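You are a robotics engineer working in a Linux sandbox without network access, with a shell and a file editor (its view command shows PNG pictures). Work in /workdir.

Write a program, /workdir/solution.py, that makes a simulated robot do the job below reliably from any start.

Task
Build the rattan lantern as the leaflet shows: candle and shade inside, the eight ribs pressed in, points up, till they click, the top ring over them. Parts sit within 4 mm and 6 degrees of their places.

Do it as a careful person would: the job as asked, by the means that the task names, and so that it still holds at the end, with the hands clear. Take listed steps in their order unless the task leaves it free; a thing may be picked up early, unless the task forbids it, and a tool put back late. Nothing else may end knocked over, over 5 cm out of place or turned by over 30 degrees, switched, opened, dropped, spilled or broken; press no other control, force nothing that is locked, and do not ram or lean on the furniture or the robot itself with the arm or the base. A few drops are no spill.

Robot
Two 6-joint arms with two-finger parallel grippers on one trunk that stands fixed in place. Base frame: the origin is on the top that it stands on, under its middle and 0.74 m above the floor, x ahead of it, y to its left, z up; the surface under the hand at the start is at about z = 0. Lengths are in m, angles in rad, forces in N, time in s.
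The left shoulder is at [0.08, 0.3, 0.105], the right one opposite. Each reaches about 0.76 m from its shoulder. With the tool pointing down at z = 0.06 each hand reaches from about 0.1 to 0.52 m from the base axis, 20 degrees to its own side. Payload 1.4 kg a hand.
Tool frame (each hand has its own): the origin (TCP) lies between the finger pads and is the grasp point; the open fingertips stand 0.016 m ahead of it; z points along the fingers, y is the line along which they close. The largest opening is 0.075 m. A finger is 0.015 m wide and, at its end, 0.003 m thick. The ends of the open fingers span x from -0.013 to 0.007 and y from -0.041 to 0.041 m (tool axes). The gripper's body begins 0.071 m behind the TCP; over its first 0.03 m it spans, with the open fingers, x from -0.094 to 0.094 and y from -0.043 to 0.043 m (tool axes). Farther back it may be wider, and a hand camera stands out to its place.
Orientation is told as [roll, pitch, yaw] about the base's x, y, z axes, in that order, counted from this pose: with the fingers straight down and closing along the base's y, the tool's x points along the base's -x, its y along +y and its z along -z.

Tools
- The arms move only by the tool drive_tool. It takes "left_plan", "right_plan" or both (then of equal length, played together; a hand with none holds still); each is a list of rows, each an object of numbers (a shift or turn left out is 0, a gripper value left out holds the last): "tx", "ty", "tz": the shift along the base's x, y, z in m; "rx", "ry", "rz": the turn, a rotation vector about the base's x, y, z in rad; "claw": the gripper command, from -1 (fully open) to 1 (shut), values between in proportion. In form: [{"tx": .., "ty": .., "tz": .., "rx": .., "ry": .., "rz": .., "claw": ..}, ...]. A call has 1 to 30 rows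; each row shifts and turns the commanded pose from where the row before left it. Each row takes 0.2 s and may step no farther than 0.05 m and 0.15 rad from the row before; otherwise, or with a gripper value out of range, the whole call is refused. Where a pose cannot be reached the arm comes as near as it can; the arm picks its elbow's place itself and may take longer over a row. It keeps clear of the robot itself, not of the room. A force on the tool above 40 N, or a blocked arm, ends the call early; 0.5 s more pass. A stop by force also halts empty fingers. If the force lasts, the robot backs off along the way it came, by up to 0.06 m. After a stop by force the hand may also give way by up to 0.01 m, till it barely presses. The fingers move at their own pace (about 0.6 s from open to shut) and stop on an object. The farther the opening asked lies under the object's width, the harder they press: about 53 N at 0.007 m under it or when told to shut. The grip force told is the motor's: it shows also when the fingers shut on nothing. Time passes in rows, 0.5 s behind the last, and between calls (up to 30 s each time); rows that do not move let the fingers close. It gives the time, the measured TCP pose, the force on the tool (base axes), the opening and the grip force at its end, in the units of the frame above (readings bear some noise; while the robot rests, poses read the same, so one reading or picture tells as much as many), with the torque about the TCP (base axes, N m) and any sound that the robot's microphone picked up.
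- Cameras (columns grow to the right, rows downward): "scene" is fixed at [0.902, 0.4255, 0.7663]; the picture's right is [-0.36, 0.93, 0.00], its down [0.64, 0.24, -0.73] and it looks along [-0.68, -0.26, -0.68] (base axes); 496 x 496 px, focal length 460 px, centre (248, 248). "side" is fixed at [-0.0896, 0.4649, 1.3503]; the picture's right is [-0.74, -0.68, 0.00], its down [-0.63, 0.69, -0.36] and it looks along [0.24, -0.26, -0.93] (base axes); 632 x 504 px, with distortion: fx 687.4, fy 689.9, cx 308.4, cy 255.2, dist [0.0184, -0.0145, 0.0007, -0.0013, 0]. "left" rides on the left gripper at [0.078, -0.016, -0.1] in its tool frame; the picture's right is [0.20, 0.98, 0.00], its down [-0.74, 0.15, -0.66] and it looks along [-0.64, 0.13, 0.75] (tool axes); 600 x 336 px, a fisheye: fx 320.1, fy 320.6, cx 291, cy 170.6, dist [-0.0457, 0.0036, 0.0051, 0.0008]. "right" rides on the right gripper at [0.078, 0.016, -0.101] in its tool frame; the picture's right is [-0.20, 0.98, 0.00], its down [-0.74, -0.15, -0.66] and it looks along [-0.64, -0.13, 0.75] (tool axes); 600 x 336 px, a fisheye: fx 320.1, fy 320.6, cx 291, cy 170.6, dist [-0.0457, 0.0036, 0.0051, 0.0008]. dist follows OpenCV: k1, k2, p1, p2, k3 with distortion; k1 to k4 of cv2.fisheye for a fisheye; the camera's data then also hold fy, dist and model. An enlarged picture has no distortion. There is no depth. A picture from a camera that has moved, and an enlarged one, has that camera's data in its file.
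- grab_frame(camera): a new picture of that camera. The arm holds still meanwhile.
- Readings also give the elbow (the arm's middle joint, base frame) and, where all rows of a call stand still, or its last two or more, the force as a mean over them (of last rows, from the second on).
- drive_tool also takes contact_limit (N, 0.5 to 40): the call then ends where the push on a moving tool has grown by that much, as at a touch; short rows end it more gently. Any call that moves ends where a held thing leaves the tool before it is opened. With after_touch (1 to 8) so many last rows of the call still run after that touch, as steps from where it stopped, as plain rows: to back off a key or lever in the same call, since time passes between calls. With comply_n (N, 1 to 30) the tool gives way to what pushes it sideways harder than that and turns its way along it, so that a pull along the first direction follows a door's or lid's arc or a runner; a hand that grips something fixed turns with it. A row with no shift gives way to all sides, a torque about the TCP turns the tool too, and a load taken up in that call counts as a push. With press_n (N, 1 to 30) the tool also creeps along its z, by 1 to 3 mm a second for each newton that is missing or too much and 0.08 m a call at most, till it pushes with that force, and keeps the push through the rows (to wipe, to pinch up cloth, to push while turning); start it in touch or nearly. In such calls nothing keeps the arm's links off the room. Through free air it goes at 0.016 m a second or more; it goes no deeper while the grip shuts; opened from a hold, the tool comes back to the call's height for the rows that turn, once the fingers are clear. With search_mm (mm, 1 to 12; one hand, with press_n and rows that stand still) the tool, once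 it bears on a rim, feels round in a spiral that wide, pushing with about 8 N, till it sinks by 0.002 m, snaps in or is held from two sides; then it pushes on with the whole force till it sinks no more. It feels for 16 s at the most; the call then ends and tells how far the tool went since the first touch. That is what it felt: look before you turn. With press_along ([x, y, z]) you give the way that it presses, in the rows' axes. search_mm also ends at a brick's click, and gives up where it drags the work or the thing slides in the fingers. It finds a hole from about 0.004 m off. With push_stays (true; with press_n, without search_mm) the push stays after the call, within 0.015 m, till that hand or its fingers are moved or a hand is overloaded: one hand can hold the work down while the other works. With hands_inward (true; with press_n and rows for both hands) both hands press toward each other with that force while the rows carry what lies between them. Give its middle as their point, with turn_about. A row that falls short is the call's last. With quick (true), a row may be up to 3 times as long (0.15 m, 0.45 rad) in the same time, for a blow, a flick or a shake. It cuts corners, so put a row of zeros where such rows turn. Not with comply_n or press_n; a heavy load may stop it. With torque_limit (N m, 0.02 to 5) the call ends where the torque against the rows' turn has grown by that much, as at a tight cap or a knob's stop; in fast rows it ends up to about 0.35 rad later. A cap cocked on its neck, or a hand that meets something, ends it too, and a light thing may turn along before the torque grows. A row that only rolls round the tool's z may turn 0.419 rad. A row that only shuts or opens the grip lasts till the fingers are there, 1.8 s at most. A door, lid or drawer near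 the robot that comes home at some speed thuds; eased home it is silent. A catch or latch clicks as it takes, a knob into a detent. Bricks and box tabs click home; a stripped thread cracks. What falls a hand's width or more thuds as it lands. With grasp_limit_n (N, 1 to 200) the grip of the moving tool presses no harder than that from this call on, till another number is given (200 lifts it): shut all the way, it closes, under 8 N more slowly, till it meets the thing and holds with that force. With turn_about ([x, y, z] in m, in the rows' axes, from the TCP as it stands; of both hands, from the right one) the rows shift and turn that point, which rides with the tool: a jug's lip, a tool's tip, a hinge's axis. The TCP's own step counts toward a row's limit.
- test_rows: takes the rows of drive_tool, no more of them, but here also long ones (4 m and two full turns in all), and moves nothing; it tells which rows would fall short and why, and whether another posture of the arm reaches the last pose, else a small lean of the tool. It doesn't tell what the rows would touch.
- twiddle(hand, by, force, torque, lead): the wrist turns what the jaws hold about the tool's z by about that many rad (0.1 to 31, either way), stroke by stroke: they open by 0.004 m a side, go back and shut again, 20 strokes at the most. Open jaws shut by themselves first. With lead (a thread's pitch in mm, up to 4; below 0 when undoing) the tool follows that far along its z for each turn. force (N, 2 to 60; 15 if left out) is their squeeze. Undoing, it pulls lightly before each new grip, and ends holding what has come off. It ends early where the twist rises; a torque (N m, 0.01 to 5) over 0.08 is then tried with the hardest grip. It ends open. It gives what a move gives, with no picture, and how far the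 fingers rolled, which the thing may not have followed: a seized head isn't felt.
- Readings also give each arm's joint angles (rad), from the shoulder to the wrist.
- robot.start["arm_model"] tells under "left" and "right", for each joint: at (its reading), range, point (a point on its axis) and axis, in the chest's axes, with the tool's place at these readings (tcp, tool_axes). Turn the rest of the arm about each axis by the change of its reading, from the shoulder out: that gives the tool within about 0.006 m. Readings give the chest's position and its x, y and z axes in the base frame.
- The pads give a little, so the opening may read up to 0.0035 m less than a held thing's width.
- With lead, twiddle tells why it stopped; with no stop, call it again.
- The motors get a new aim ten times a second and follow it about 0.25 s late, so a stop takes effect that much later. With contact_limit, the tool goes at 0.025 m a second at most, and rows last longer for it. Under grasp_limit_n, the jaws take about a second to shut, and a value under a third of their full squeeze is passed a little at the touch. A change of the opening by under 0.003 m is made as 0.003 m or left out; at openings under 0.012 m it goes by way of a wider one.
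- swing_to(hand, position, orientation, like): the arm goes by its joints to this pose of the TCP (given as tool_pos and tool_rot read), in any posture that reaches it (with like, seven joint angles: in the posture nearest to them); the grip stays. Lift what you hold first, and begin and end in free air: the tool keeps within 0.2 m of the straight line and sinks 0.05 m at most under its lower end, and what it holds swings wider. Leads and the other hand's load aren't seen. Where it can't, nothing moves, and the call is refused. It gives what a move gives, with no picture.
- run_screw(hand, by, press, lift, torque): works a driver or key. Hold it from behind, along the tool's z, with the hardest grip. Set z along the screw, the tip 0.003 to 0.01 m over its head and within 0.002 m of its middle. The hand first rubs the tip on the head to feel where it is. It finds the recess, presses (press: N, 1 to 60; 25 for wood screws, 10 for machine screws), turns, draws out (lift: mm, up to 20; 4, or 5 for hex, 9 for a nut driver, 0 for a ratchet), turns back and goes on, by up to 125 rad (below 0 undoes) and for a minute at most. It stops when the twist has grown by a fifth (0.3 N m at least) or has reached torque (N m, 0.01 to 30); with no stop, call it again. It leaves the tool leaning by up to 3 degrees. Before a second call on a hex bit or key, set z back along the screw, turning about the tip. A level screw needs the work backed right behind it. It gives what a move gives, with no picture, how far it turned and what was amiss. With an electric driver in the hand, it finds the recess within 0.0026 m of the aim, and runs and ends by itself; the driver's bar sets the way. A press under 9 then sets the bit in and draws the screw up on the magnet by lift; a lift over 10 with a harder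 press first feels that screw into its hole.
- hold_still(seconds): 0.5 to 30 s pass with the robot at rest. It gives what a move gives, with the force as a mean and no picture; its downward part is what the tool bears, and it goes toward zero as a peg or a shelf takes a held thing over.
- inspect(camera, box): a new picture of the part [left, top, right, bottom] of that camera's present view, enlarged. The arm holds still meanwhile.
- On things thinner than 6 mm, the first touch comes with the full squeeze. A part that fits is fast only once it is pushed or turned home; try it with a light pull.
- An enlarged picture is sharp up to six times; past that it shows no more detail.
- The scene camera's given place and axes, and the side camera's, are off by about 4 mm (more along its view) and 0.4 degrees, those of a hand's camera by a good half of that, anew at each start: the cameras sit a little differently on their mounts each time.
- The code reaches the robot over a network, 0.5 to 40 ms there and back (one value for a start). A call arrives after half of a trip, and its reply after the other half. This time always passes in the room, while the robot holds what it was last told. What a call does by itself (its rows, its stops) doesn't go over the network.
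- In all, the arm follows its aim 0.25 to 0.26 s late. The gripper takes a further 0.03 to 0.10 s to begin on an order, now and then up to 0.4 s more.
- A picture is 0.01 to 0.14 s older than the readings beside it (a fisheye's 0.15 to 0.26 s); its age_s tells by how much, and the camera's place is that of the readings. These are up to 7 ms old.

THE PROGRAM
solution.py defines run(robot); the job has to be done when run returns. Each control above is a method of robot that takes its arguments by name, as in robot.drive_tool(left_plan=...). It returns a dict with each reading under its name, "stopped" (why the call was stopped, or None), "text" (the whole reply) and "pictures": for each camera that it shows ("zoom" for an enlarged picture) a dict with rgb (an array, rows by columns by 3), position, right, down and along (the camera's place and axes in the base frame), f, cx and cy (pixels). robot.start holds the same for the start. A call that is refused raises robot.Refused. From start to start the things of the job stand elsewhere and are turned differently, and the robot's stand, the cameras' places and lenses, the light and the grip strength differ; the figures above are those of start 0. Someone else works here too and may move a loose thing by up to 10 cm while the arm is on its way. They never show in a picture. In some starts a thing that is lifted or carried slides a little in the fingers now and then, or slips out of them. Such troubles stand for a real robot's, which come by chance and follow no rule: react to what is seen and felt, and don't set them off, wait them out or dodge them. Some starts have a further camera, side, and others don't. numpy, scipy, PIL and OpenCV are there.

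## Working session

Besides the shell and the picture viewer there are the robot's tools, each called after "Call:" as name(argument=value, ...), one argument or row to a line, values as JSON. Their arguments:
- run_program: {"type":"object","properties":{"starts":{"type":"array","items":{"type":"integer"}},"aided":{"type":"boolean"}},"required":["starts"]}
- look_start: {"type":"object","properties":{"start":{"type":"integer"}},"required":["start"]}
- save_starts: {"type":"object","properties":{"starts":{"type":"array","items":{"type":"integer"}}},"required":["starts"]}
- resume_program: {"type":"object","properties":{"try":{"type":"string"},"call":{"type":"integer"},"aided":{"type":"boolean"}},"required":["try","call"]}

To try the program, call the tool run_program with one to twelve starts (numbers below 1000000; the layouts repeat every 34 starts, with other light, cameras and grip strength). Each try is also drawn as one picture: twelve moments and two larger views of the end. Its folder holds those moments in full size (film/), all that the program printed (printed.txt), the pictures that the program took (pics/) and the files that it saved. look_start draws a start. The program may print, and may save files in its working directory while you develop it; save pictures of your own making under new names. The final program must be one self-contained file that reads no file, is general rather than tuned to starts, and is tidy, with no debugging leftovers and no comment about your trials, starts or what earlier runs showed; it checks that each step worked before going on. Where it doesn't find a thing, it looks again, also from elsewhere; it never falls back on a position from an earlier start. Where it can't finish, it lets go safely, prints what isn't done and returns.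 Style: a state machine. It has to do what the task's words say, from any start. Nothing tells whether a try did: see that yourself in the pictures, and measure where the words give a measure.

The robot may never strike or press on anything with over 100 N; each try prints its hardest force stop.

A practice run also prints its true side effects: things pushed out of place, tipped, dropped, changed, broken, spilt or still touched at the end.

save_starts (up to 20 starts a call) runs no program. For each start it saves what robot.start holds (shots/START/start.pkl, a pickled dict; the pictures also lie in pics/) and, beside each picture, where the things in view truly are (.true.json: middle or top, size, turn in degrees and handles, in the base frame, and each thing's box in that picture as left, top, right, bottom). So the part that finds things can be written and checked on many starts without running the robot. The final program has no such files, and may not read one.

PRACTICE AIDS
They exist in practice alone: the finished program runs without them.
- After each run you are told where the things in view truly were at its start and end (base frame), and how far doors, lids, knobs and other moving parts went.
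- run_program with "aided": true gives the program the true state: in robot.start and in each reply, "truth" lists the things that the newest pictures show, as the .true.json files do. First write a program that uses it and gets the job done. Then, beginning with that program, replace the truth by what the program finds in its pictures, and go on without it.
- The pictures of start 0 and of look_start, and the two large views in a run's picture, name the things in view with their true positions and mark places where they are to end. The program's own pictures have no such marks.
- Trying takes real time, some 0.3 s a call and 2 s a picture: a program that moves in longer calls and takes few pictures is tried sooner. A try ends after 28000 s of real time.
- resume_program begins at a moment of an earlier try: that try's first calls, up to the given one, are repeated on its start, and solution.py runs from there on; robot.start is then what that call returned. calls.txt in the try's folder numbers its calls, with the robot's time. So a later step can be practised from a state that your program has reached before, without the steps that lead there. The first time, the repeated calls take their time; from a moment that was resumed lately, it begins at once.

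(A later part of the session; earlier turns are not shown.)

Call:
run_program(
  starts=[8509,10201,10205,10208,10209,10229,10202,10207,10211,10214,10221,10233],
)

```text
start 8509: the program ran to its end; ended at 882 s after 803 calls; force stops 0; side effects: none; picture: runs/062_start8509/film.png
truly, at the start (base frame, m): battery candle middle [0.196, 0.243, 0.047], turned 158.0 degrees; woven shade middle [0.304, 0.5, 0.062], turned 165.0 degrees; top ring middle [0.395, 0.345, 0.017], turned -90.0 degrees; cane rib middle [0.285, -0.04, 0.084], turned -90.0 degrees; cane rib middle [0.285, -0.095, 0.084], turned -90.0 degrees; cane rib middle [0.285, -0.15, 0.084], turned -90.0 degrees; cane rib middle [0.285, -0.205, 0.084], turned -90.0 degrees; cane rib middle [0.37, -0.04, 0.084], turned -90.0 degrees; cane rib middle [0.37, -0.095, 0.084], turned -90.0 degrees; cane rib middle [0.37, -0.15, 0.084], turned -90.0 degrees; cane rib middle [0.37, -0.205, 0.084], turned -90.0 degrees; lantern base middle [0.32, 0.15, 0.024], turned -90.0 degrees; lantern work board middle [0.34, 0.15, 0.018], turned -90.0 degrees; leaflet middle [0.602, 0.188, 0.133], turned -90.0 degrees; teal work t-shirt middle [0.466, 0.698, 0.046], its own corners (two of the hem, then the upper outer ends) [[0.509, 0.797, 0.002], [0.49, 0.765, 0.002], [0.426, 0.795, 0.031], [0.44, 0.794, 0.004]], the middle of its top edge [0.445, 0.64, 0.079], 12% lying open
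truly, at the end (base frame, m): battery candle middle [0.322, 0.151, 0.069], turned 139.0 degrees; woven shade middle [0.323, 0.15, 0.084], turned 82.0 degrees; top ring middle [0.322, 0.15, 0.144], turned -135.0 degrees; cane rib middle [0.379, 0.151, 0.092], turned -32.0 degrees; cane rib middle [0.362, 0.11, 0.092], turned -71.0 degrees; cane rib middle [0.322, 0.093, 0.092], turned -100.0 degrees; cane rib middle [0.282, 0.11, 0.092], turned -40.0 degrees; cane rib middle [0.265, 0.15, 0.092], turned -38.0 degrees; cane rib middle [0.281, 0.19, 0.092], turned -9.0 degrees; cane rib middle [0.321, 0.207, 0.092], turned -13.0 degrees; cane rib middle [0.361, 0.191, 0.092], turned -51.0 degrees; lantern base middle [0.322, 0.15, 0.024], turned -89.0 degrees; teal work t-shirt middle [0.466, 0.698, 0.046], its own corners (two of the hem, then the upper outer ends) [[0.509, 0.797, 0.002], [0.49, 0.765, 0.002], [0.426, 0.795, 0.031], [0.44, 0.794, 0.004]], the middle of its top edge [0.445, 0.64, 0.079], 12% lying open; lantern work board middle [0.34, 0.15, 0.018], turned -90.0 degrees
approach: the shade is not where it was seen
grasp: the left arm stopped in row 8 (left hand): the held thing left the tool; the commanded pose is now the measured one
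The lantern is built, and all its ribs were heard to click.

start 10201: the program ran to its end; ended at 732 s after 717 calls; force stops 0; side effects: none; picture: runs/062_start10201/film.png
truly, at the start (base frame, m): battery candle middle [0.138, 0.184, 0.022], turned -89.0 degrees; woven shade middle [0.244, 0.495, 0.062], turned 10.0 degrees; top ring middle [0.395, 0.345, 0.017], turned -90.0 degrees; cane rib middle [0.285, -0.04, 0.084], turned -90.0 degrees; cane rib middle [0.285, -0.095, 0.084], turned -90.0 degrees; cane rib middle [0.285, -0.15, 0.084], turned -90.0 degrees; cane rib middle [0.285, -0.205, 0.084], turned -90.0 degrees; cane rib middle [0.37, -0.04, 0.084], turned -90.0 degrees; cane rib middle [0.37, -0.095, 0.084], turned -90.0 degrees; cane rib middle [0.37, -0.15, 0.084], turned -90.0 degrees; cane rib middle [0.37, -0.205, 0.084], turned -90.0 degrees; lantern base middle [0.32, 0.15, 0.024], turned -90.0 degrees; lantern work board middle [0.34, 0.15, 0.018], turned -90.0 degrees; leaflet middle [0.595, 0.138, 0.133], turned -90.0 degrees; teal work t-shirt middle [0.466, 0.698, 0.046], its own corners (two of the hem, then the upper outer ends) [[0.509, 0.797, 0.002], [0.49, 0.765, 0.002], [0.426, 0.795, 0.031], [0.44, 0.794, 0.004]], the middle of its top edge [0.445, 0.64, 0.079], 12% lying open
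truly, at the end (base frame, m): battery candle middle [0.322, 0.151, 0.069], turned 64.0 degrees; woven shade middle [0.323, 0.15, 0.084], turned -67.0 degrees; top ring middle [0.321, 0.151, 0.144], turned -91.0 degrees; cane rib middle [0.378, 0.15, 0.092], turned -30.0 degrees; cane rib middle [0.36, 0.11, 0.092], turned -72.0 degrees; cane rib middle [0.264, 0.152, 0.092], turned -31.0 degrees; cane rib middle [0.28, 0.111, 0.092], turned -51.0 degrees; cane rib middle [0.361, 0.191, 0.092], turned -73.0 degrees; cane rib middle [0.321, 0.208, 0.092], turned -16.0 degrees; cane rib middle [0.32, 0.094, 0.092], turned -86.0 degrees; cane rib middle [0.281, 0.192, 0.092], turned -9.0 degrees; lantern base middle [0.321, 0.151, 0.024], turned -91.0 degrees; lantern work board middle [0.34, 0.15, 0.018], turned -90.0 degrees; teal work t-shirt middle [0.466, 0.698, 0.046], its own corners (two of the hem, then the upper outer ends) [[0.509, 0.797, 0.002], [0.49, 0.765, 0.002], [0.426, 0.795, 0.031], [0.44, 0.794, 0.004]], the middle of its top edge [0.445, 0.64, 0.079], 12% lying open
The lantern is built, and all its ribs were heard to click.

start 10205: the program ran to its end; ended at 718 s after 729 calls; force stops 0; side effects: none; picture: runs/062_start10205/film.png
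truly, at the start (base frame, m): battery candle middle [0.212, 0.418, 0.047], turned -60.0 degrees; woven shade middle [0.31, 0.485, 0.062], turned -90.0 degrees; top ring middle [0.395, 0.345, 0.017], turned -90.0 degrees; cane rib middle [0.285, -0.04, 0.084], turned -90.0 degrees; cane rib middle [0.285, -0.095, 0.084], turned -90.0 degrees; cane rib middle [0.285, -0.15, 0.084], turned -90.0 degrees; cane rib middle [0.285, -0.205, 0.084], turned -90.0 degrees; cane rib middle [0.37, -0.04, 0.084], turned -90.0 degrees; cane rib middle [0.37, -0.095, 0.084], turned -90.0 degrees; cane rib middle [0.37, -0.15, 0.084], turned -90.0 degrees; cane rib middle [0.37, -0.205, 0.084], turned -90.0 degrees; lantern base middle [0.32, 0.15, 0.024], turned -90.0 degrees; lantern work board middle [0.34, 0.15, 0.018], turned -90.0 degrees; leaflet middle [0.627, 0.208, 0.133], turned -91.0 degrees; teal work t-shirt middle [0.466, 0.698, 0.046], its own corners (two of the hem, then the upper outer ends) [[0.509, 0.797, 0.002], [0.49, 0.765, 0.002], [0.426, 0.795, 0.031], [0.44, 0.794, 0.004]], the middle of its top edge [0.445, 0.64, 0.079], 12% lying open
truly, at the end (base frame, m): battery candle middle [0.322, 0.151, 0.069], turned -160.0 degrees; woven shade middle [0.323, 0.151, 0.084], turned -162.0 degrees; top ring middle [0.321, 0.151, 0.144], turned -135.0 degrees; cane rib middle [0.378, 0.151, 0.092], turned -31.0 degrees; cane rib middle [0.264, 0.15, 0.092], turned -30.0 degrees; cane rib middle [0.321, 0.094, 0.092], turned -101.0 degrees; cane rib middle [0.281, 0.11, 0.092], turned -40.0 degrees; cane rib middle [0.361, 0.11, 0.092], turned -78.0 degrees; cane rib middle [0.321, 0.208, 0.092], turned -16.0 degrees; cane rib middle [0.361, 0.191, 0.092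], turned -56.0 degrees; cane rib middle [0.281, 0.191, 0.092], turned -9.0 degrees; lantern base middle [0.321, 0.151, 0.024], turned -90.0 degrees; lantern work board middle [0.34, 0.15, 0.018], turned -90.0 degrees; teal work t-shirt middle [0.466, 0.698, 0.046], its own corners (two of the hem, then the upper outer ends) [[0.509, 0.797, 0.002], [0.49, 0.765, 0.002], [0.426, 0.795, 0.031], [0.44, 0.794, 0.004]], the middle of its top edge [0.445, 0.64, 0.079], 12% lying open
The lantern is built, and all its ribs were heard to click.

start 10208: the program ran to its end; ended at 824 s after 791 calls; force stops 0; side effects: none; picture: runs/062_start10208/film.png
truly, at the start (base frame, m): battery candle middle [0.133, 0.441, 0.022], turned 89.0 degrees; woven shade middle [0.31, 0.485, 0.062], turned -90.0 degrees; top ring middle [0.368, 0.326, 0.017], turned 171.0 degrees; cane rib middle [0.285, -0.04, 0.084], turned -90.0 degrees; cane rib middle [0.285, -0.095, 0.084], turned -90.0 degrees; cane rib middle [0.285, -0.15, 0.084], turned -90.0 degrees; cane rib middle [0.285, -0.205, 0.084], turned -90.0 degrees; cane rib middle [0.37, -0.04, 0.084], turned -90.0 degrees; cane rib middle [0.37, -0.095, 0.084], turned -90.0 degrees; cane rib middle [0.37, -0.15, 0.084], turned -90.0 degrees; cane rib middle [0.37, -0.205, 0.084], turned -90.0 degrees; lantern base middle [0.32, 0.15, 0.024], turned -90.0 degrees; lantern work board middle [0.34, 0.15, 0.018], turned -90.0 degrees; leaflet middle [0.613, 0.094, 0.133], turned -92.0 degrees; teal work t-shirt middle [0.466, 0.698, 0.046], its own corners (two of the hem, then the upper outer ends) [[0.509, 0.797, 0.002], [0.49, 0.765, 0.002], [0.426, 0.795, 0.031], [0.44, 0.794, 0.004]], the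 middle of its top edge [0.445, 0.64, 0.079], 12% lying open
truly, at the end (base frame, m): battery candle middle [0.323, 0.15, 0.069], turned -144.0 degrees; woven shade middle [0.324, 0.15, 0.084], turned -161.0 degrees; top ring middle [0.323, 0.15, 0.144], turned 135.0 degrees; cane rib middle [0.379, 0.15, 0.092], turned -31.0 degrees; cane rib middle [0.265, 0.15, 0.092], turned -30.0 degrees; cane rib middle [0.322, 0.093, 0.092], turned -101.0 degrees; cane rib middle [0.282, 0.11, 0.092], turned -50.0 degrees; cane rib middle [0.362, 0.11, 0.092], turned -78.0 degrees; cane rib middle [0.282, 0.19, 0.092], turned -19.0 degrees; cane rib middle [0.362, 0.19, 0.092], turned -57.0 degrees; cane rib middle [0.322, 0.207, 0.092], turned -20.0 degrees; lantern base middle [0.322, 0.15, 0.024], turned -90.0 degrees; lantern work board middle [0.34, 0.15, 0.018], turned -90.0 degrees; teal work t-shirt middle [0.466, 0.698, 0.046], its own corners (two of the hem, then the upper outer ends) [[0.509, 0.797, 0.002], [0.49, 0.765, 0.002], [0.426, 0.795, 0.031], [0.44, 0.794, 0.004]], the middle of its top edge [0.445, 0.64, 0.079], 12% lying open
The candle is laid down, to be taken anew.
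The lantern is built, and all its ribs were heard to click.

start 10209: the program ran to its end; ended at 742 s after 753 calls; force stops 0; side effects: none; picture: runs/062_start10209/film.png
truly, at the start (base frame, m): battery candle middle [0.196, 0.243, 0.047], turned 158.0 degrees; woven shade middle [0.304, 0.5, 0.062], turned 165.0 degrees; top ring middle [0.395, 0.345, 0.017], turned -90.0 degrees; cane rib middle [0.285, -0.04, 0.084], turned -90.0 degrees; cane rib middle [0.285, -0.095, 0.084], turned -90.0 degrees; cane rib middle [0.285, -0.15, 0.084], turned -90.0 degrees; cane rib middle [0.285, -0.205, 0.084], turned -90.0 degrees; cane rib middle [0.37, -0.04, 0.084], turned -90.0 degrees; cane rib middle [0.37, -0.095, 0.084], turned -90.0 degrees; cane rib middle [0.37, -0.15, 0.084], turned -90.0 degrees; cane rib middle [0.37, -0.205, 0.084], turned -90.0 degrees; lantern base middle [0.32, 0.15, 0.024], turned -90.0 degrees; lantern work board middle [0.34, 0.15, 0.018], turned -90.0 degrees; leaflet middle [0.602, 0.188, 0.133], turned -90.0 degrees; teal work t-shirt middle [0.466, 0.698, 0.046], its own corners (two of the hem, then the upper outer ends) [[0.509, 0.797, 0.002], [0.49, 0.765, 0.002], [0.426, 0.795, 0.031], [0.44, 0.794, 0.004]], the middle of its top edge [0.445, 0.64, 0.079], 12% lying open
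truly, at the end (base frame, m): battery candle middle [0.322, 0.151, 0.069], turned 139.0 degrees; woven shade middle [0.323, 0.151, 0.084], turned 92.0 degrees; top ring middle [0.322, 0.15, 0.144], turned -135.0 degrees; cane rib middle [0.378, 0.151, 0.092], turned -31.0 degrees; cane rib middle [0.361, 0.11, 0.092], turned -72.0 degrees; cane rib middle [0.264, 0.151, 0.092], turned -32.0 degrees; cane rib middle [0.321, 0.094, 0.092], turned -2.0 degrees; cane rib middle [0.361, 0.191, 0.092], turned -72.0 degrees; cane rib middle [0.321, 0.208, 0.092], turned -16.0 degrees; cane rib middle [0.281, 0.11, 0.092], turned -58.0 degrees; cane rib middle [0.281, 0.191, 0.092], turned -10.0 degrees; lantern base middle [0.321, 0.151, 0.024], turned -90.0 degrees; lantern work board middle [0.34, 0.15, 0.018], turned -90.0 degrees; teal work t-shirt middle [0.466, 0.698, 0.046], its own corners (two of the hem, then the upper outer ends) [[0.509, 0.797, 0.002], [0.49, 0.765, 0.002], [0.426, 0.795, 0.031], [0.44, 0.794, 0.004]], the middle of its top edge [0.445, 0.64, 0.079], 12% lying open
The lantern is built, and all its ribs were heard to click.

start 10229: the program ran to its end; ended at 785 s after 808 calls; force stops 0; side effects: none; picture: runs/062_start10229/film.png
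truly, at the start (base frame, m): battery candle middle [0.165, 0.227, 0.042], turned -140.0 degrees; woven shade middle [0.207, 0.362, 0.062], turned -121.0 degrees; top ring middle [0.394, 0.29, 0.017], turned -178.0 degrees; cane rib middle [0.285, -0.14, 0.084], turned -90.0 degrees; cane rib middle [0.285, -0.195, 0.084], turned -90.0 degrees; cane rib middle [0.279, -0.257, 0.083], turned -34.0 degrees; cane rib middle [0.292, -0.312, 0.083], turned -103.0 degrees; cane rib middle [0.37, -0.14, 0.084], turned -90.0 degrees; cane rib middle [0.37, -0.195, 0.084], turned -90.0 degrees; cane rib middle [0.37, -0.25, 0.084], turned -90.0 degrees; cane rib middle [0.37, -0.305, 0.084], turned -90.0 degrees; lantern base middle [0.32, 0.05, 0.024], turned -90.0 degrees; teal work t-shirt middle [0.466, 0.598, 0.046], its own corners (two of the hem, then the upper outer ends) [[0.509, 0.697, 0.002], [0.49, 0.665, 0.002], [0.426, 0.695, 0.031], [0.44, 0.694, 0.004]], the middle of its top edge [0.445, 0.54, 0.079], 12% lying open; lantern work board middle [0.34, 0.05, 0.018], turned -90.0 degrees; leaflet middle [0.603, -0.007, 0.133], turned -92.0 degrees
truly, at the end (base frame, m): battery candle middle [0.323, 0.05, 0.069], turned 149.0 degrees; woven shade middle [0.324, 0.05, 0.084], turned 145.0 degrees; top ring middle [0.322, 0.05, 0.144], turned 136.0 degrees; cane rib middle [0.379, 0.051, 0.092], turned -29.0 degrees; cane rib middle [0.281, 0.089, 0.092], turned -55.0 degrees; cane rib middle [0.283, 0.009, 0.092], turned 37.0 degrees; cane rib middle [0.265, 0.049, 0.092], turned -75.0 degrees; cane rib middle [0.321, 0.107, 0.092], turned -32.0 degrees; cane rib middle [0.323, -0.007, 0.092], turned -90.0 degrees; cane rib middle [0.363, 0.011, 0.092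], turned -79.0 degrees; cane rib middle [0.361, 0.091, 0.092], turned -39.0 degrees; teal work t-shirt middle [0.466, 0.598, 0.046], its own corners (two of the hem, then the upper outer ends) [[0.509, 0.697, 0.002], [0.49, 0.665, 0.002], [0.426, 0.695, 0.031], [0.44, 0.694, 0.004]], the middle of its top edge [0.445, 0.54, 0.079], 12% lying open; lantern base middle [0.322, 0.05, 0.024], turned -89.0 degrees
The lantern is built, and all its ribs were heard to click.

start 10202: the program ran to its end; ended at 772 s after 759 calls; force stops 0; side effects: none; picture: runs/062_start10202/film.png
truly, at the start (base frame, m): battery candle middle [0.202, 0.429, 0.047], turned 134.0 degrees; woven shade middle [0.31, 0.485, 0.062], turned -90.0 degrees; top ring middle [0.395, 0.345, 0.017], turned -90.0 degrees; cane rib middle [0.285, -0.04, 0.084], turned -90.0 degrees; cane rib middle [0.285, -0.095, 0.084], turned -90.0 degrees; cane rib middle [0.285, -0.15, 0.084], turned -90.0 degrees; cane rib middle [0.285, -0.205, 0.084], turned -90.0 degrees; cane rib middle [0.37, -0.04, 0.084], turned -90.0 degrees; cane rib middle [0.37, -0.095, 0.084], turned -90.0 degrees; cane rib middle [0.37, -0.15, 0.084], turned -90.0 degrees; cane rib middle [0.37, -0.205, 0.084], turned -90.0 degrees; lantern base middle [0.32, 0.15, 0.024], turned -90.0 degrees; lantern work board middle [0.34, 0.15, 0.018], turned -90.0 degrees; leaflet middle [0.631, 0.22, 0.133], turned -91.0 degrees; teal work t-shirt middle [0.466, 0.698, 0.046], its own corners (two of the hem, then the upper outer ends) [[0.509, 0.797, 0.002], [0.49, 0.765, 0.002], [0.426, 0.795, 0.031], [0.44, 0.794, 0.004]], the middle of its top edge [0.445, 0.64, 0.079], 12% lying open
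truly, at the end (base frame, m): battery candle middle [0.322, 0.149, 0.069], turned 36.0 degrees; woven shade middle [0.323, 0.149, 0.084], turned -152.0 degrees; top ring middle [0.322, 0.149, 0.144], turned -134.0 degrees; cane rib middle [0.378, 0.15, 0.092], turned -31.0 degrees; cane rib middle [0.362, 0.11, 0.092], turned -70.0 degrees; cane rib middle [0.322, 0.092, 0.092], turned -101.0 degrees; cane rib middle [0.281, 0.108, 0.092], turned -40.0 degrees; cane rib middle [0.264, 0.148, 0.092], turned -38.0 degrees; cane rib middle [0.28, 0.189, 0.092], turned -22.0 degrees; cane rib middle [0.36, 0.19, 0.092], turned -55.0 degrees; cane rib middle [0.32, 0.206, 0.092], turned -17.0 degrees; lantern base middle [0.321, 0.149, 0.024], turned -89.0 degrees; lantern work board middle [0.34, 0.15, 0.018], turned -90.0 degrees; teal work t-shirt middle [0.466, 0.698, 0.046], its own corners (two of the hem, then the upper outer ends) [[0.509, 0.797, 0.002], [0.49, 0.765, 0.002], [0.426, 0.795, 0.031], [0.44, 0.794, 0.004]], the middle of its top edge [0.445, 0.64, 0.079], 12% lying open
The lantern is built, and all its ribs were heard to click.

start 10207: the program ran to its end; ended at 876 s after 799 calls; force stops 0; side effects: none; picture: runs/062_start10207/film.png
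truly, at the start (base frame, m): battery candle middle [0.275, 0.301, 0.047], turned -179.0 degrees; woven shade middle [0.248, 0.534, 0.062], turned 172.0 degrees; top ring middle [0.395, 0.345, 0.017], turned -90.0 degrees; cane rib middle [0.285, -0.04, 0.084], turned -90.0 degrees; cane rib middle [0.285, -0.095, 0.084], turned -90.0 degrees; cane rib middle [0.285, -0.15, 0.084], turned -90.0 degrees; cane rib middle [0.285, -0.205, 0.084], turned -90.0 degrees; cane rib middle [0.37, -0.04, 0.084], turned -90.0 degrees; cane rib middle [0.37, -0.095, 0.084], turned -90.0 degrees; cane rib middle [0.37, -0.15, 0.084], turned -90.0 degrees; cane rib middle [0.37, -0.205, 0.084], turned -90.0 degrees; lantern base middle [0.32, 0.15, 0.024], turned -90.0 degrees; lantern work board middle [0.34, 0.15, 0.018], turned -90.0 degrees; leaflet middle [0.617, 0.166, 0.133], turned -93.0 degrees; teal work t-shirt middle [0.466, 0.698, 0.046], its own corners (two of the hem, then the upper outer ends) [[0.509, 0.797, 0.002], [0.49, 0.765, 0.002], [0.426, 0.795, 0.031], [0.44, 0.794, 0.004]], the middle of its top edge [0.445, 0.64, 0.079], 12% lying open; small brown carton left bottom flap middle [0.145, 0.385, -0.212], turned to 0.0 degrees (shut 90.0, open 0.0)
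truly, at the end (base frame, m): battery candle middle [0.322, 0.15, 0.069], turned 131.0 degrees; woven shade middle [0.322, 0.15, 0.084], turned 85.0 degrees; top ring middle [0.322, 0.15, 0.144], turned -135.0 degrees; cane rib middle [0.361, 0.11, 0.092], turned -71.0 degrees; cane rib middle [0.264, 0.15, 0.092], turned -31.0 degrees; cane rib middle [0.321, 0.093, 0.092], turned -100.0 degrees; cane rib middle [0.281, 0.11, 0.092], turned -40.0 degrees; cane rib middle [0.378, 0.15, 0.092], turned -38.0 degrees; cane rib middle [0.28, 0.19, 0.092], turned -20.0 degrees; cane rib middle [0.361, 0.19, 0.092], turned -56.0 degrees; cane rib middle [0.321, 0.207, 0.092], turned -9.0 degrees; lantern base middle [0.321, 0.15, 0.024], turned -90.0 degrees; lantern work board middle [0.34, 0.15, 0.018], turned -90.0 degrees; teal work t-shirt middle [0.466, 0.698, 0.046], its own corners (two of the hem, then the upper outer ends) [[0.509, 0.797, 0.002], [0.49, 0.765, 0.002], [0.426, 0.795, 0.031], [0.44, 0.794, 0.004]], the middle of its top edge [0.445, 0.64, 0.079], 12% lying open
truly, parts that move: small brown carton left bottom flap turns from 90 (shut) to 0 (open) degrees: 0 at the start, 0 to 0 on the way, 0 at the end; small brown carton back bottom flap turns from 90 (shut) to 0 (open) degrees: 0 at the start, 0 to 0 on the way, 0 at the end; small brown carton right bottom flap turns from 90 (shut) to 0 (open) degrees: -0 at the start, -0 to -0 on the way, -0 at the end; small brown carton front bottom flap turns from 90 (shut) to 0 (open) degrees: 0 at the start, 0 to 0 on the way, 0 at the end
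The lantern is built, and all its ribs were heard to click.

start 10211: the program ran to its end; ended at 795 s after 777 calls; force stops 0; side effects: none; picture: runs/062_start10211/film.png
truly, at the start (base frame, m): battery candle middle [0.241, 0.377, 0.047], turned 46.0 degrees; woven shade middle [0.255, 0.509, 0.062], turned 78.0 degrees; top ring middle [0.395, 0.345, 0.017], turned -90.0 degrees; cane rib middle [0.285, -0.04, 0.084], turned -90.0 degrees; cane rib middle [0.285, -0.095, 0.084], turned -90.0 degrees; cane rib middle [0.285, -0.15, 0.084], turned -90.0 degrees; cane rib middle [0.285, -0.205, 0.084], turned -90.0 degrees; cane rib middle [0.37, -0.04, 0.084], turned -90.0 degrees; cane rib middle [0.37, -0.095, 0.084], turned -90.0 degrees; cane rib middle [0.37, -0.15, 0.084], turned -90.0 degrees; cane rib middle [0.37, -0.205, 0.084], turned -90.0 degrees; lantern base middle [0.32, 0.15, 0.024], turned -90.0 degrees; leaflet middle [0.607, 0.208, 0.133], turned -93.0 degrees; lantern work board middle [0.34, 0.15, 0.018], turned -90.0 degrees; teal work t-shirt middle [0.466, 0.698, 0.046], its own corners (two of the hem, then the upper outer ends) [[0.509, 0.797, 0.002], [0.49, 0.765, 0.002], [0.426, 0.795, 0.031], [0.44, 0.794, 0.004]], the middle of its top edge [0.445, 0.64, 0.079], 12% lying open
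truly, at the end (base frame, m): battery candle middle [0.322, 0.15, 0.069], turned -33.0 degrees; woven shade middle [0.322, 0.15, 0.084], turned 0.0 degrees; top ring middle [0.321, 0.15, 0.144], turned -134.0 degrees; cane rib middle [0.378, 0.15, 0.092], turned -31.0 degrees; cane rib middle [0.362, 0.109, 0.092], turned -71.0 degrees; cane rib middle [0.321, 0.092, 0.092], turned -101.0 degrees; cane rib middle [0.281, 0.109, 0.092], turned -39.0 degrees; cane rib middle [0.264, 0.149, 0.092], turned -38.0 degrees; cane rib middle [0.281, 0.19, 0.092], turned -23.0 degrees; cane rib middle [0.361, 0.19, 0.092], turned -56.0 degrees; cane rib middle [0.321, 0.206, 0.092], turned -18.0 degrees; lantern base middle [0.321, 0.149, 0.024], turned -90.0 degrees; lantern work board middle [0.34, 0.15, 0.018], turned -90.0 degrees; teal work t-shirt middle [0.466, 0.698, 0.046], its own corners (two of the hem, then the upper outer ends) [[0.509, 0.797, 0.002], [0.49, 0.765, 0.002], [0.426, 0.795, 0.031], [0.44, 0.794, 0.004]], the middle of its top edge [0.445, 0.64, 0.079], 12% lying open; leaflet middle [0.607, 0.208, 0.133], turned -93.0 degrees
The lantern is built, and all its ribs were heard to click.

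start 10214: the program ran to its end; ended at 919 s after 846 calls; force stops 0; side effects: none; picture: runs/062_start10214/film.png
truly, at the start (base frame, m): battery candle middle [0.272, 0.273, 0.047], turned 35.0 degrees; woven shade middle [0.261, 0.514, 0.062], turned -21.0 degrees; top ring middle [0.395, 0.345, 0.017], turned -90.0 degrees; cane rib middle [0.285, -0.04, 0.084], turned -90.0 degrees; cane rib middle [0.285, -0.095, 0.084], turned -90.0 degrees; cane rib middle [0.285, -0.15, 0.084], turned -90.0 degrees; cane rib middle [0.285, -0.205, 0.084], turned -90.0 degrees; cane rib middle [0.37, -0.04, 0.084], turned -90.0 degrees; cane rib middle [0.37, -0.095, 0.084], turned -90.0 degrees; cane rib middle [0.37, -0.15, 0.084], turned -90.0 degrees; cane rib middle [0.37, -0.205, 0.084], turned -90.0 degrees; lantern base middle [0.32, 0.15, 0.024], turned -90.0 degrees; lantern work board middle [0.34, 0.15, 0.018], turned -90.0 degrees; leaflet middle [0.616, 0.12, 0.133], turned -95.0 degrees; teal work t-shirt middle [0.466, 0.698, 0.046], its own corners (two of the hem, then the upper outer ends) [[0.509, 0.797, 0.002], [0.49, 0.765, 0.002], [0.426, 0.795, 0.031], [0.44, 0.794, 0.004]], the middle of its top edge [0.445, 0.64, 0.079], 12% lying open
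truly, at the end (base frame, m): battery candle middle [0.321, 0.149, 0.069], turned -15.0 degrees; woven shade middle [0.321, 0.149, 0.084], turned -98.0 degrees; top ring middle [0.321, 0.149, 0.144], turned -134.0 degrees; cane rib middle [0.377, 0.15, 0.092], turned -30.0 degrees; cane rib middle [0.361, 0.11, 0.092], turned -70.0 degrees; cane rib middle [0.321, 0.092, 0.092], turned -91.0 degrees; cane rib middle [0.28, 0.108, 0.092], turned -51.0 degrees; cane rib middle [0.359, 0.19, 0.092], turned -71.0 degrees; cane rib middle [0.263, 0.148, 0.092], turned -37.0 degrees; cane rib middle [0.278, 0.188, 0.092], turned -20.0 degrees; cane rib middle [0.318, 0.206, 0.092], turned -9.0 degrees; lantern base middle [0.32, 0.149, 0.024], turned -89.0 degrees; lantern work board middle [0.34, 0.15, 0.018], turned -90.0 degrees; teal work t-shirt middle [0.466, 0.698, 0.046], its own corners (two of the hem, then the upper outer ends) [[0.509, 0.797, 0.002], [0.49, 0.765, 0.002], [0.426, 0.795, 0.031], [0.44, 0.794, 0.004]], the middle of its top edge [0.445, 0.64, 0.079], 12% lying open
The lantern is built, and all its ribs were heard to click.

start 10221: the program ran to its end; ended at 916 s after 856 calls; force stops 0; side effects: none; picture: runs/062_start10221/film.png
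truly, at the start (base frame, m): battery candle middle [0.222, 0.376, 0.047], turned 31.0 degrees; woven shade middle [0.218, 0.504, 0.062], turned -119.0 degrees; top ring middle [0.371, 0.408, 0.017], turned -87.0 degrees; cane rib middle [0.285, -0.04, 0.084], turned -90.0 degrees; cane rib middle [0.285, -0.095, 0.084], turned -90.0 degrees; cane rib middle [0.285, -0.15, 0.084], turned -90.0 degrees; cane rib middle [0.285, -0.205, 0.084], turned -90.0 degrees; cane rib middle [0.37, -0.04, 0.084], turned -90.0 degrees; cane rib middle [0.37, -0.095, 0.084], turned -90.0 degrees; cane rib middle [0.37, -0.15, 0.084], turned -90.0 degrees; cane rib middle [0.37, -0.205, 0.084], turned -90.0 degrees; lantern base middle [0.32, 0.15, 0.024], turned -90.0 degrees; leaflet middle [0.608, 0.214, 0.133], turned -88.0 degrees; lantern work board middle [0.34, 0.15, 0.018], turned -90.0 degrees; teal work t-shirt middle [0.466, 0.698, 0.046], its own corners (two of the hem, then the upper outer ends) [[0.509, 0.797, 0.002], [0.49, 0.765, 0.002], [0.426, 0.795, 0.031], [0.44, 0.794, 0.004]], the middle of its top edge [0.445, 0.64, 0.079], 12% lying open
truly, at the end (base frame, m): battery candle middle [0.322, 0.15, 0.069], turned -47.0 degrees; woven shade middle [0.322, 0.15, 0.084], turned 171.0 degrees; top ring middle [0.321, 0.151, 0.144], turned -133.0 degrees; cane rib middle [0.362, 0.111, 0.092], turned -73.0 degrees; cane rib middle [0.264, 0.148, 0.092], turned -29.0 degrees; cane rib middle [0.282, 0.108, 0.092], turned -98.0 degrees; cane rib middle [0.322, 0.093, 0.092], turned -56.0 degrees; cane rib middle [0.378, 0.152, 0.092], turned -37.0 degrees; cane rib middle [0.319, 0.207, 0.092], turned -17.0 degrees; cane rib middle [0.36, 0.191, 0.092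], turned -57.0 degrees; cane rib middle [0.279, 0.189, 0.092], turned -8.0 degrees; lantern base middle [0.321, 0.15, 0.024], turned -88.0 degrees; lantern work board middle [0.34, 0.15, 0.018], turned -90.0 degrees; teal work t-shirt middle [0.466, 0.698, 0.046], its own corners (two of the hem, then the upper outer ends) [[0.509, 0.797, 0.002], [0.49, 0.765, 0.002], [0.426, 0.795, 0.031], [0.44, 0.794, 0.004]], the middle of its top edge [0.445, 0.64, 0.079], 12% lying open; leaflet middle [0.608, 0.214, 0.133], turned -88.0 degrees
carry: the left arm stopped in row 9 (left hand): the held thing left the tool; the commanded pose is now the measured one
The rib is laid down, to be taken anew.
approach: the rib is not where it was seen
The lantern is built, and all its ribs were heard to click.

start 10233: the program ran to its end; ended at 746 s after 738 calls; force stops 0; side effects: none; picture: runs/062_start10233/film.png
truly, at the start (base frame, m): battery candle middle [0.255, 0.366, 0.047], turned -115.0 degrees; woven shade middle [0.274, 0.506, 0.062], turned -147.0 degrees; top ring middle [0.395, 0.345, 0.017], turned -90.0 degrees; cane rib middle [0.285, -0.04, 0.084], turned -90.0 degrees; cane rib middle [0.285, -0.095, 0.084], turned -90.0 degrees; cane rib middle [0.285, -0.15, 0.084], turned -90.0 degrees; cane rib middle [0.285, -0.205, 0.084], turned -90.0 degrees; cane rib middle [0.37, -0.04, 0.084], turned -90.0 degrees; cane rib middle [0.37, -0.095, 0.084], turned -90.0 degrees; cane rib middle [0.37, -0.15, 0.084], turned -90.0 degrees; cane rib middle [0.37, -0.205, 0.084], turned -90.0 degrees; lantern base middle [0.32, 0.15, 0.024], turned -90.0 degrees; leaflet middle [0.606, 0.233, 0.133], turned -92.0 degrees; lantern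 work board middle [0.34, 0.15, 0.018], turned -90.0 degrees; teal work t-shirt middle [0.466, 0.698, 0.046], its own corners (two of the hem, then the upper outer ends) [[0.509, 0.797, 0.002], [0.49, 0.765, 0.002], [0.426, 0.795, 0.031], [0.44, 0.794, 0.004]], the middle of its top edge [0.445, 0.64, 0.079], 12% lying open
truly, at the end (base frame, m): battery candle middle [0.321, 0.149, 0.069], turned 175.0 degrees; woven shade middle [0.322, 0.15, 0.084], turned 141.0 degrees; top ring middle [0.321, 0.148, 0.144], turned -135.0 degrees; cane rib middle [0.377, 0.149, 0.092], turned -31.0 degrees; cane rib middle [0.361, 0.109, 0.092], turned -72.0 degrees; cane rib middle [0.263, 0.149, 0.092], turned -31.0 degrees; cane rib middle [0.321, 0.092, 0.092], turned -62.0 degrees; cane rib middle [0.28, 0.189, 0.092], turned -33.0 degrees; cane rib middle [0.361, 0.19, 0.092], turned -71.0 degrees; cane rib middle [0.32, 0.206, 0.092], turned -15.0 degrees; cane rib middle [0.28, 0.109, 0.092], turned -60.0 degrees; lantern base middle [0.32, 0.149, 0.024], turned -90.0 degrees; lantern work board middle [0.34, 0.15, 0.018], turned -90.0 degrees; teal work t-shirt middle [0.466, 0.698, 0.046], its own corners (two of the hem, then the upper outer ends) [[0.509, 0.797, 0.002], [0.49, 0.765, 0.002], [0.426, 0.795, 0.031], [0.44, 0.794, 0.004]], the middle of its top edge [0.445, 0.64, 0.079], 12% lying open; leaflet middle [0.606, 0.233, 0.133], turned -92.0 degrees
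The lantern is built, and all its ribs were heard to click.
```

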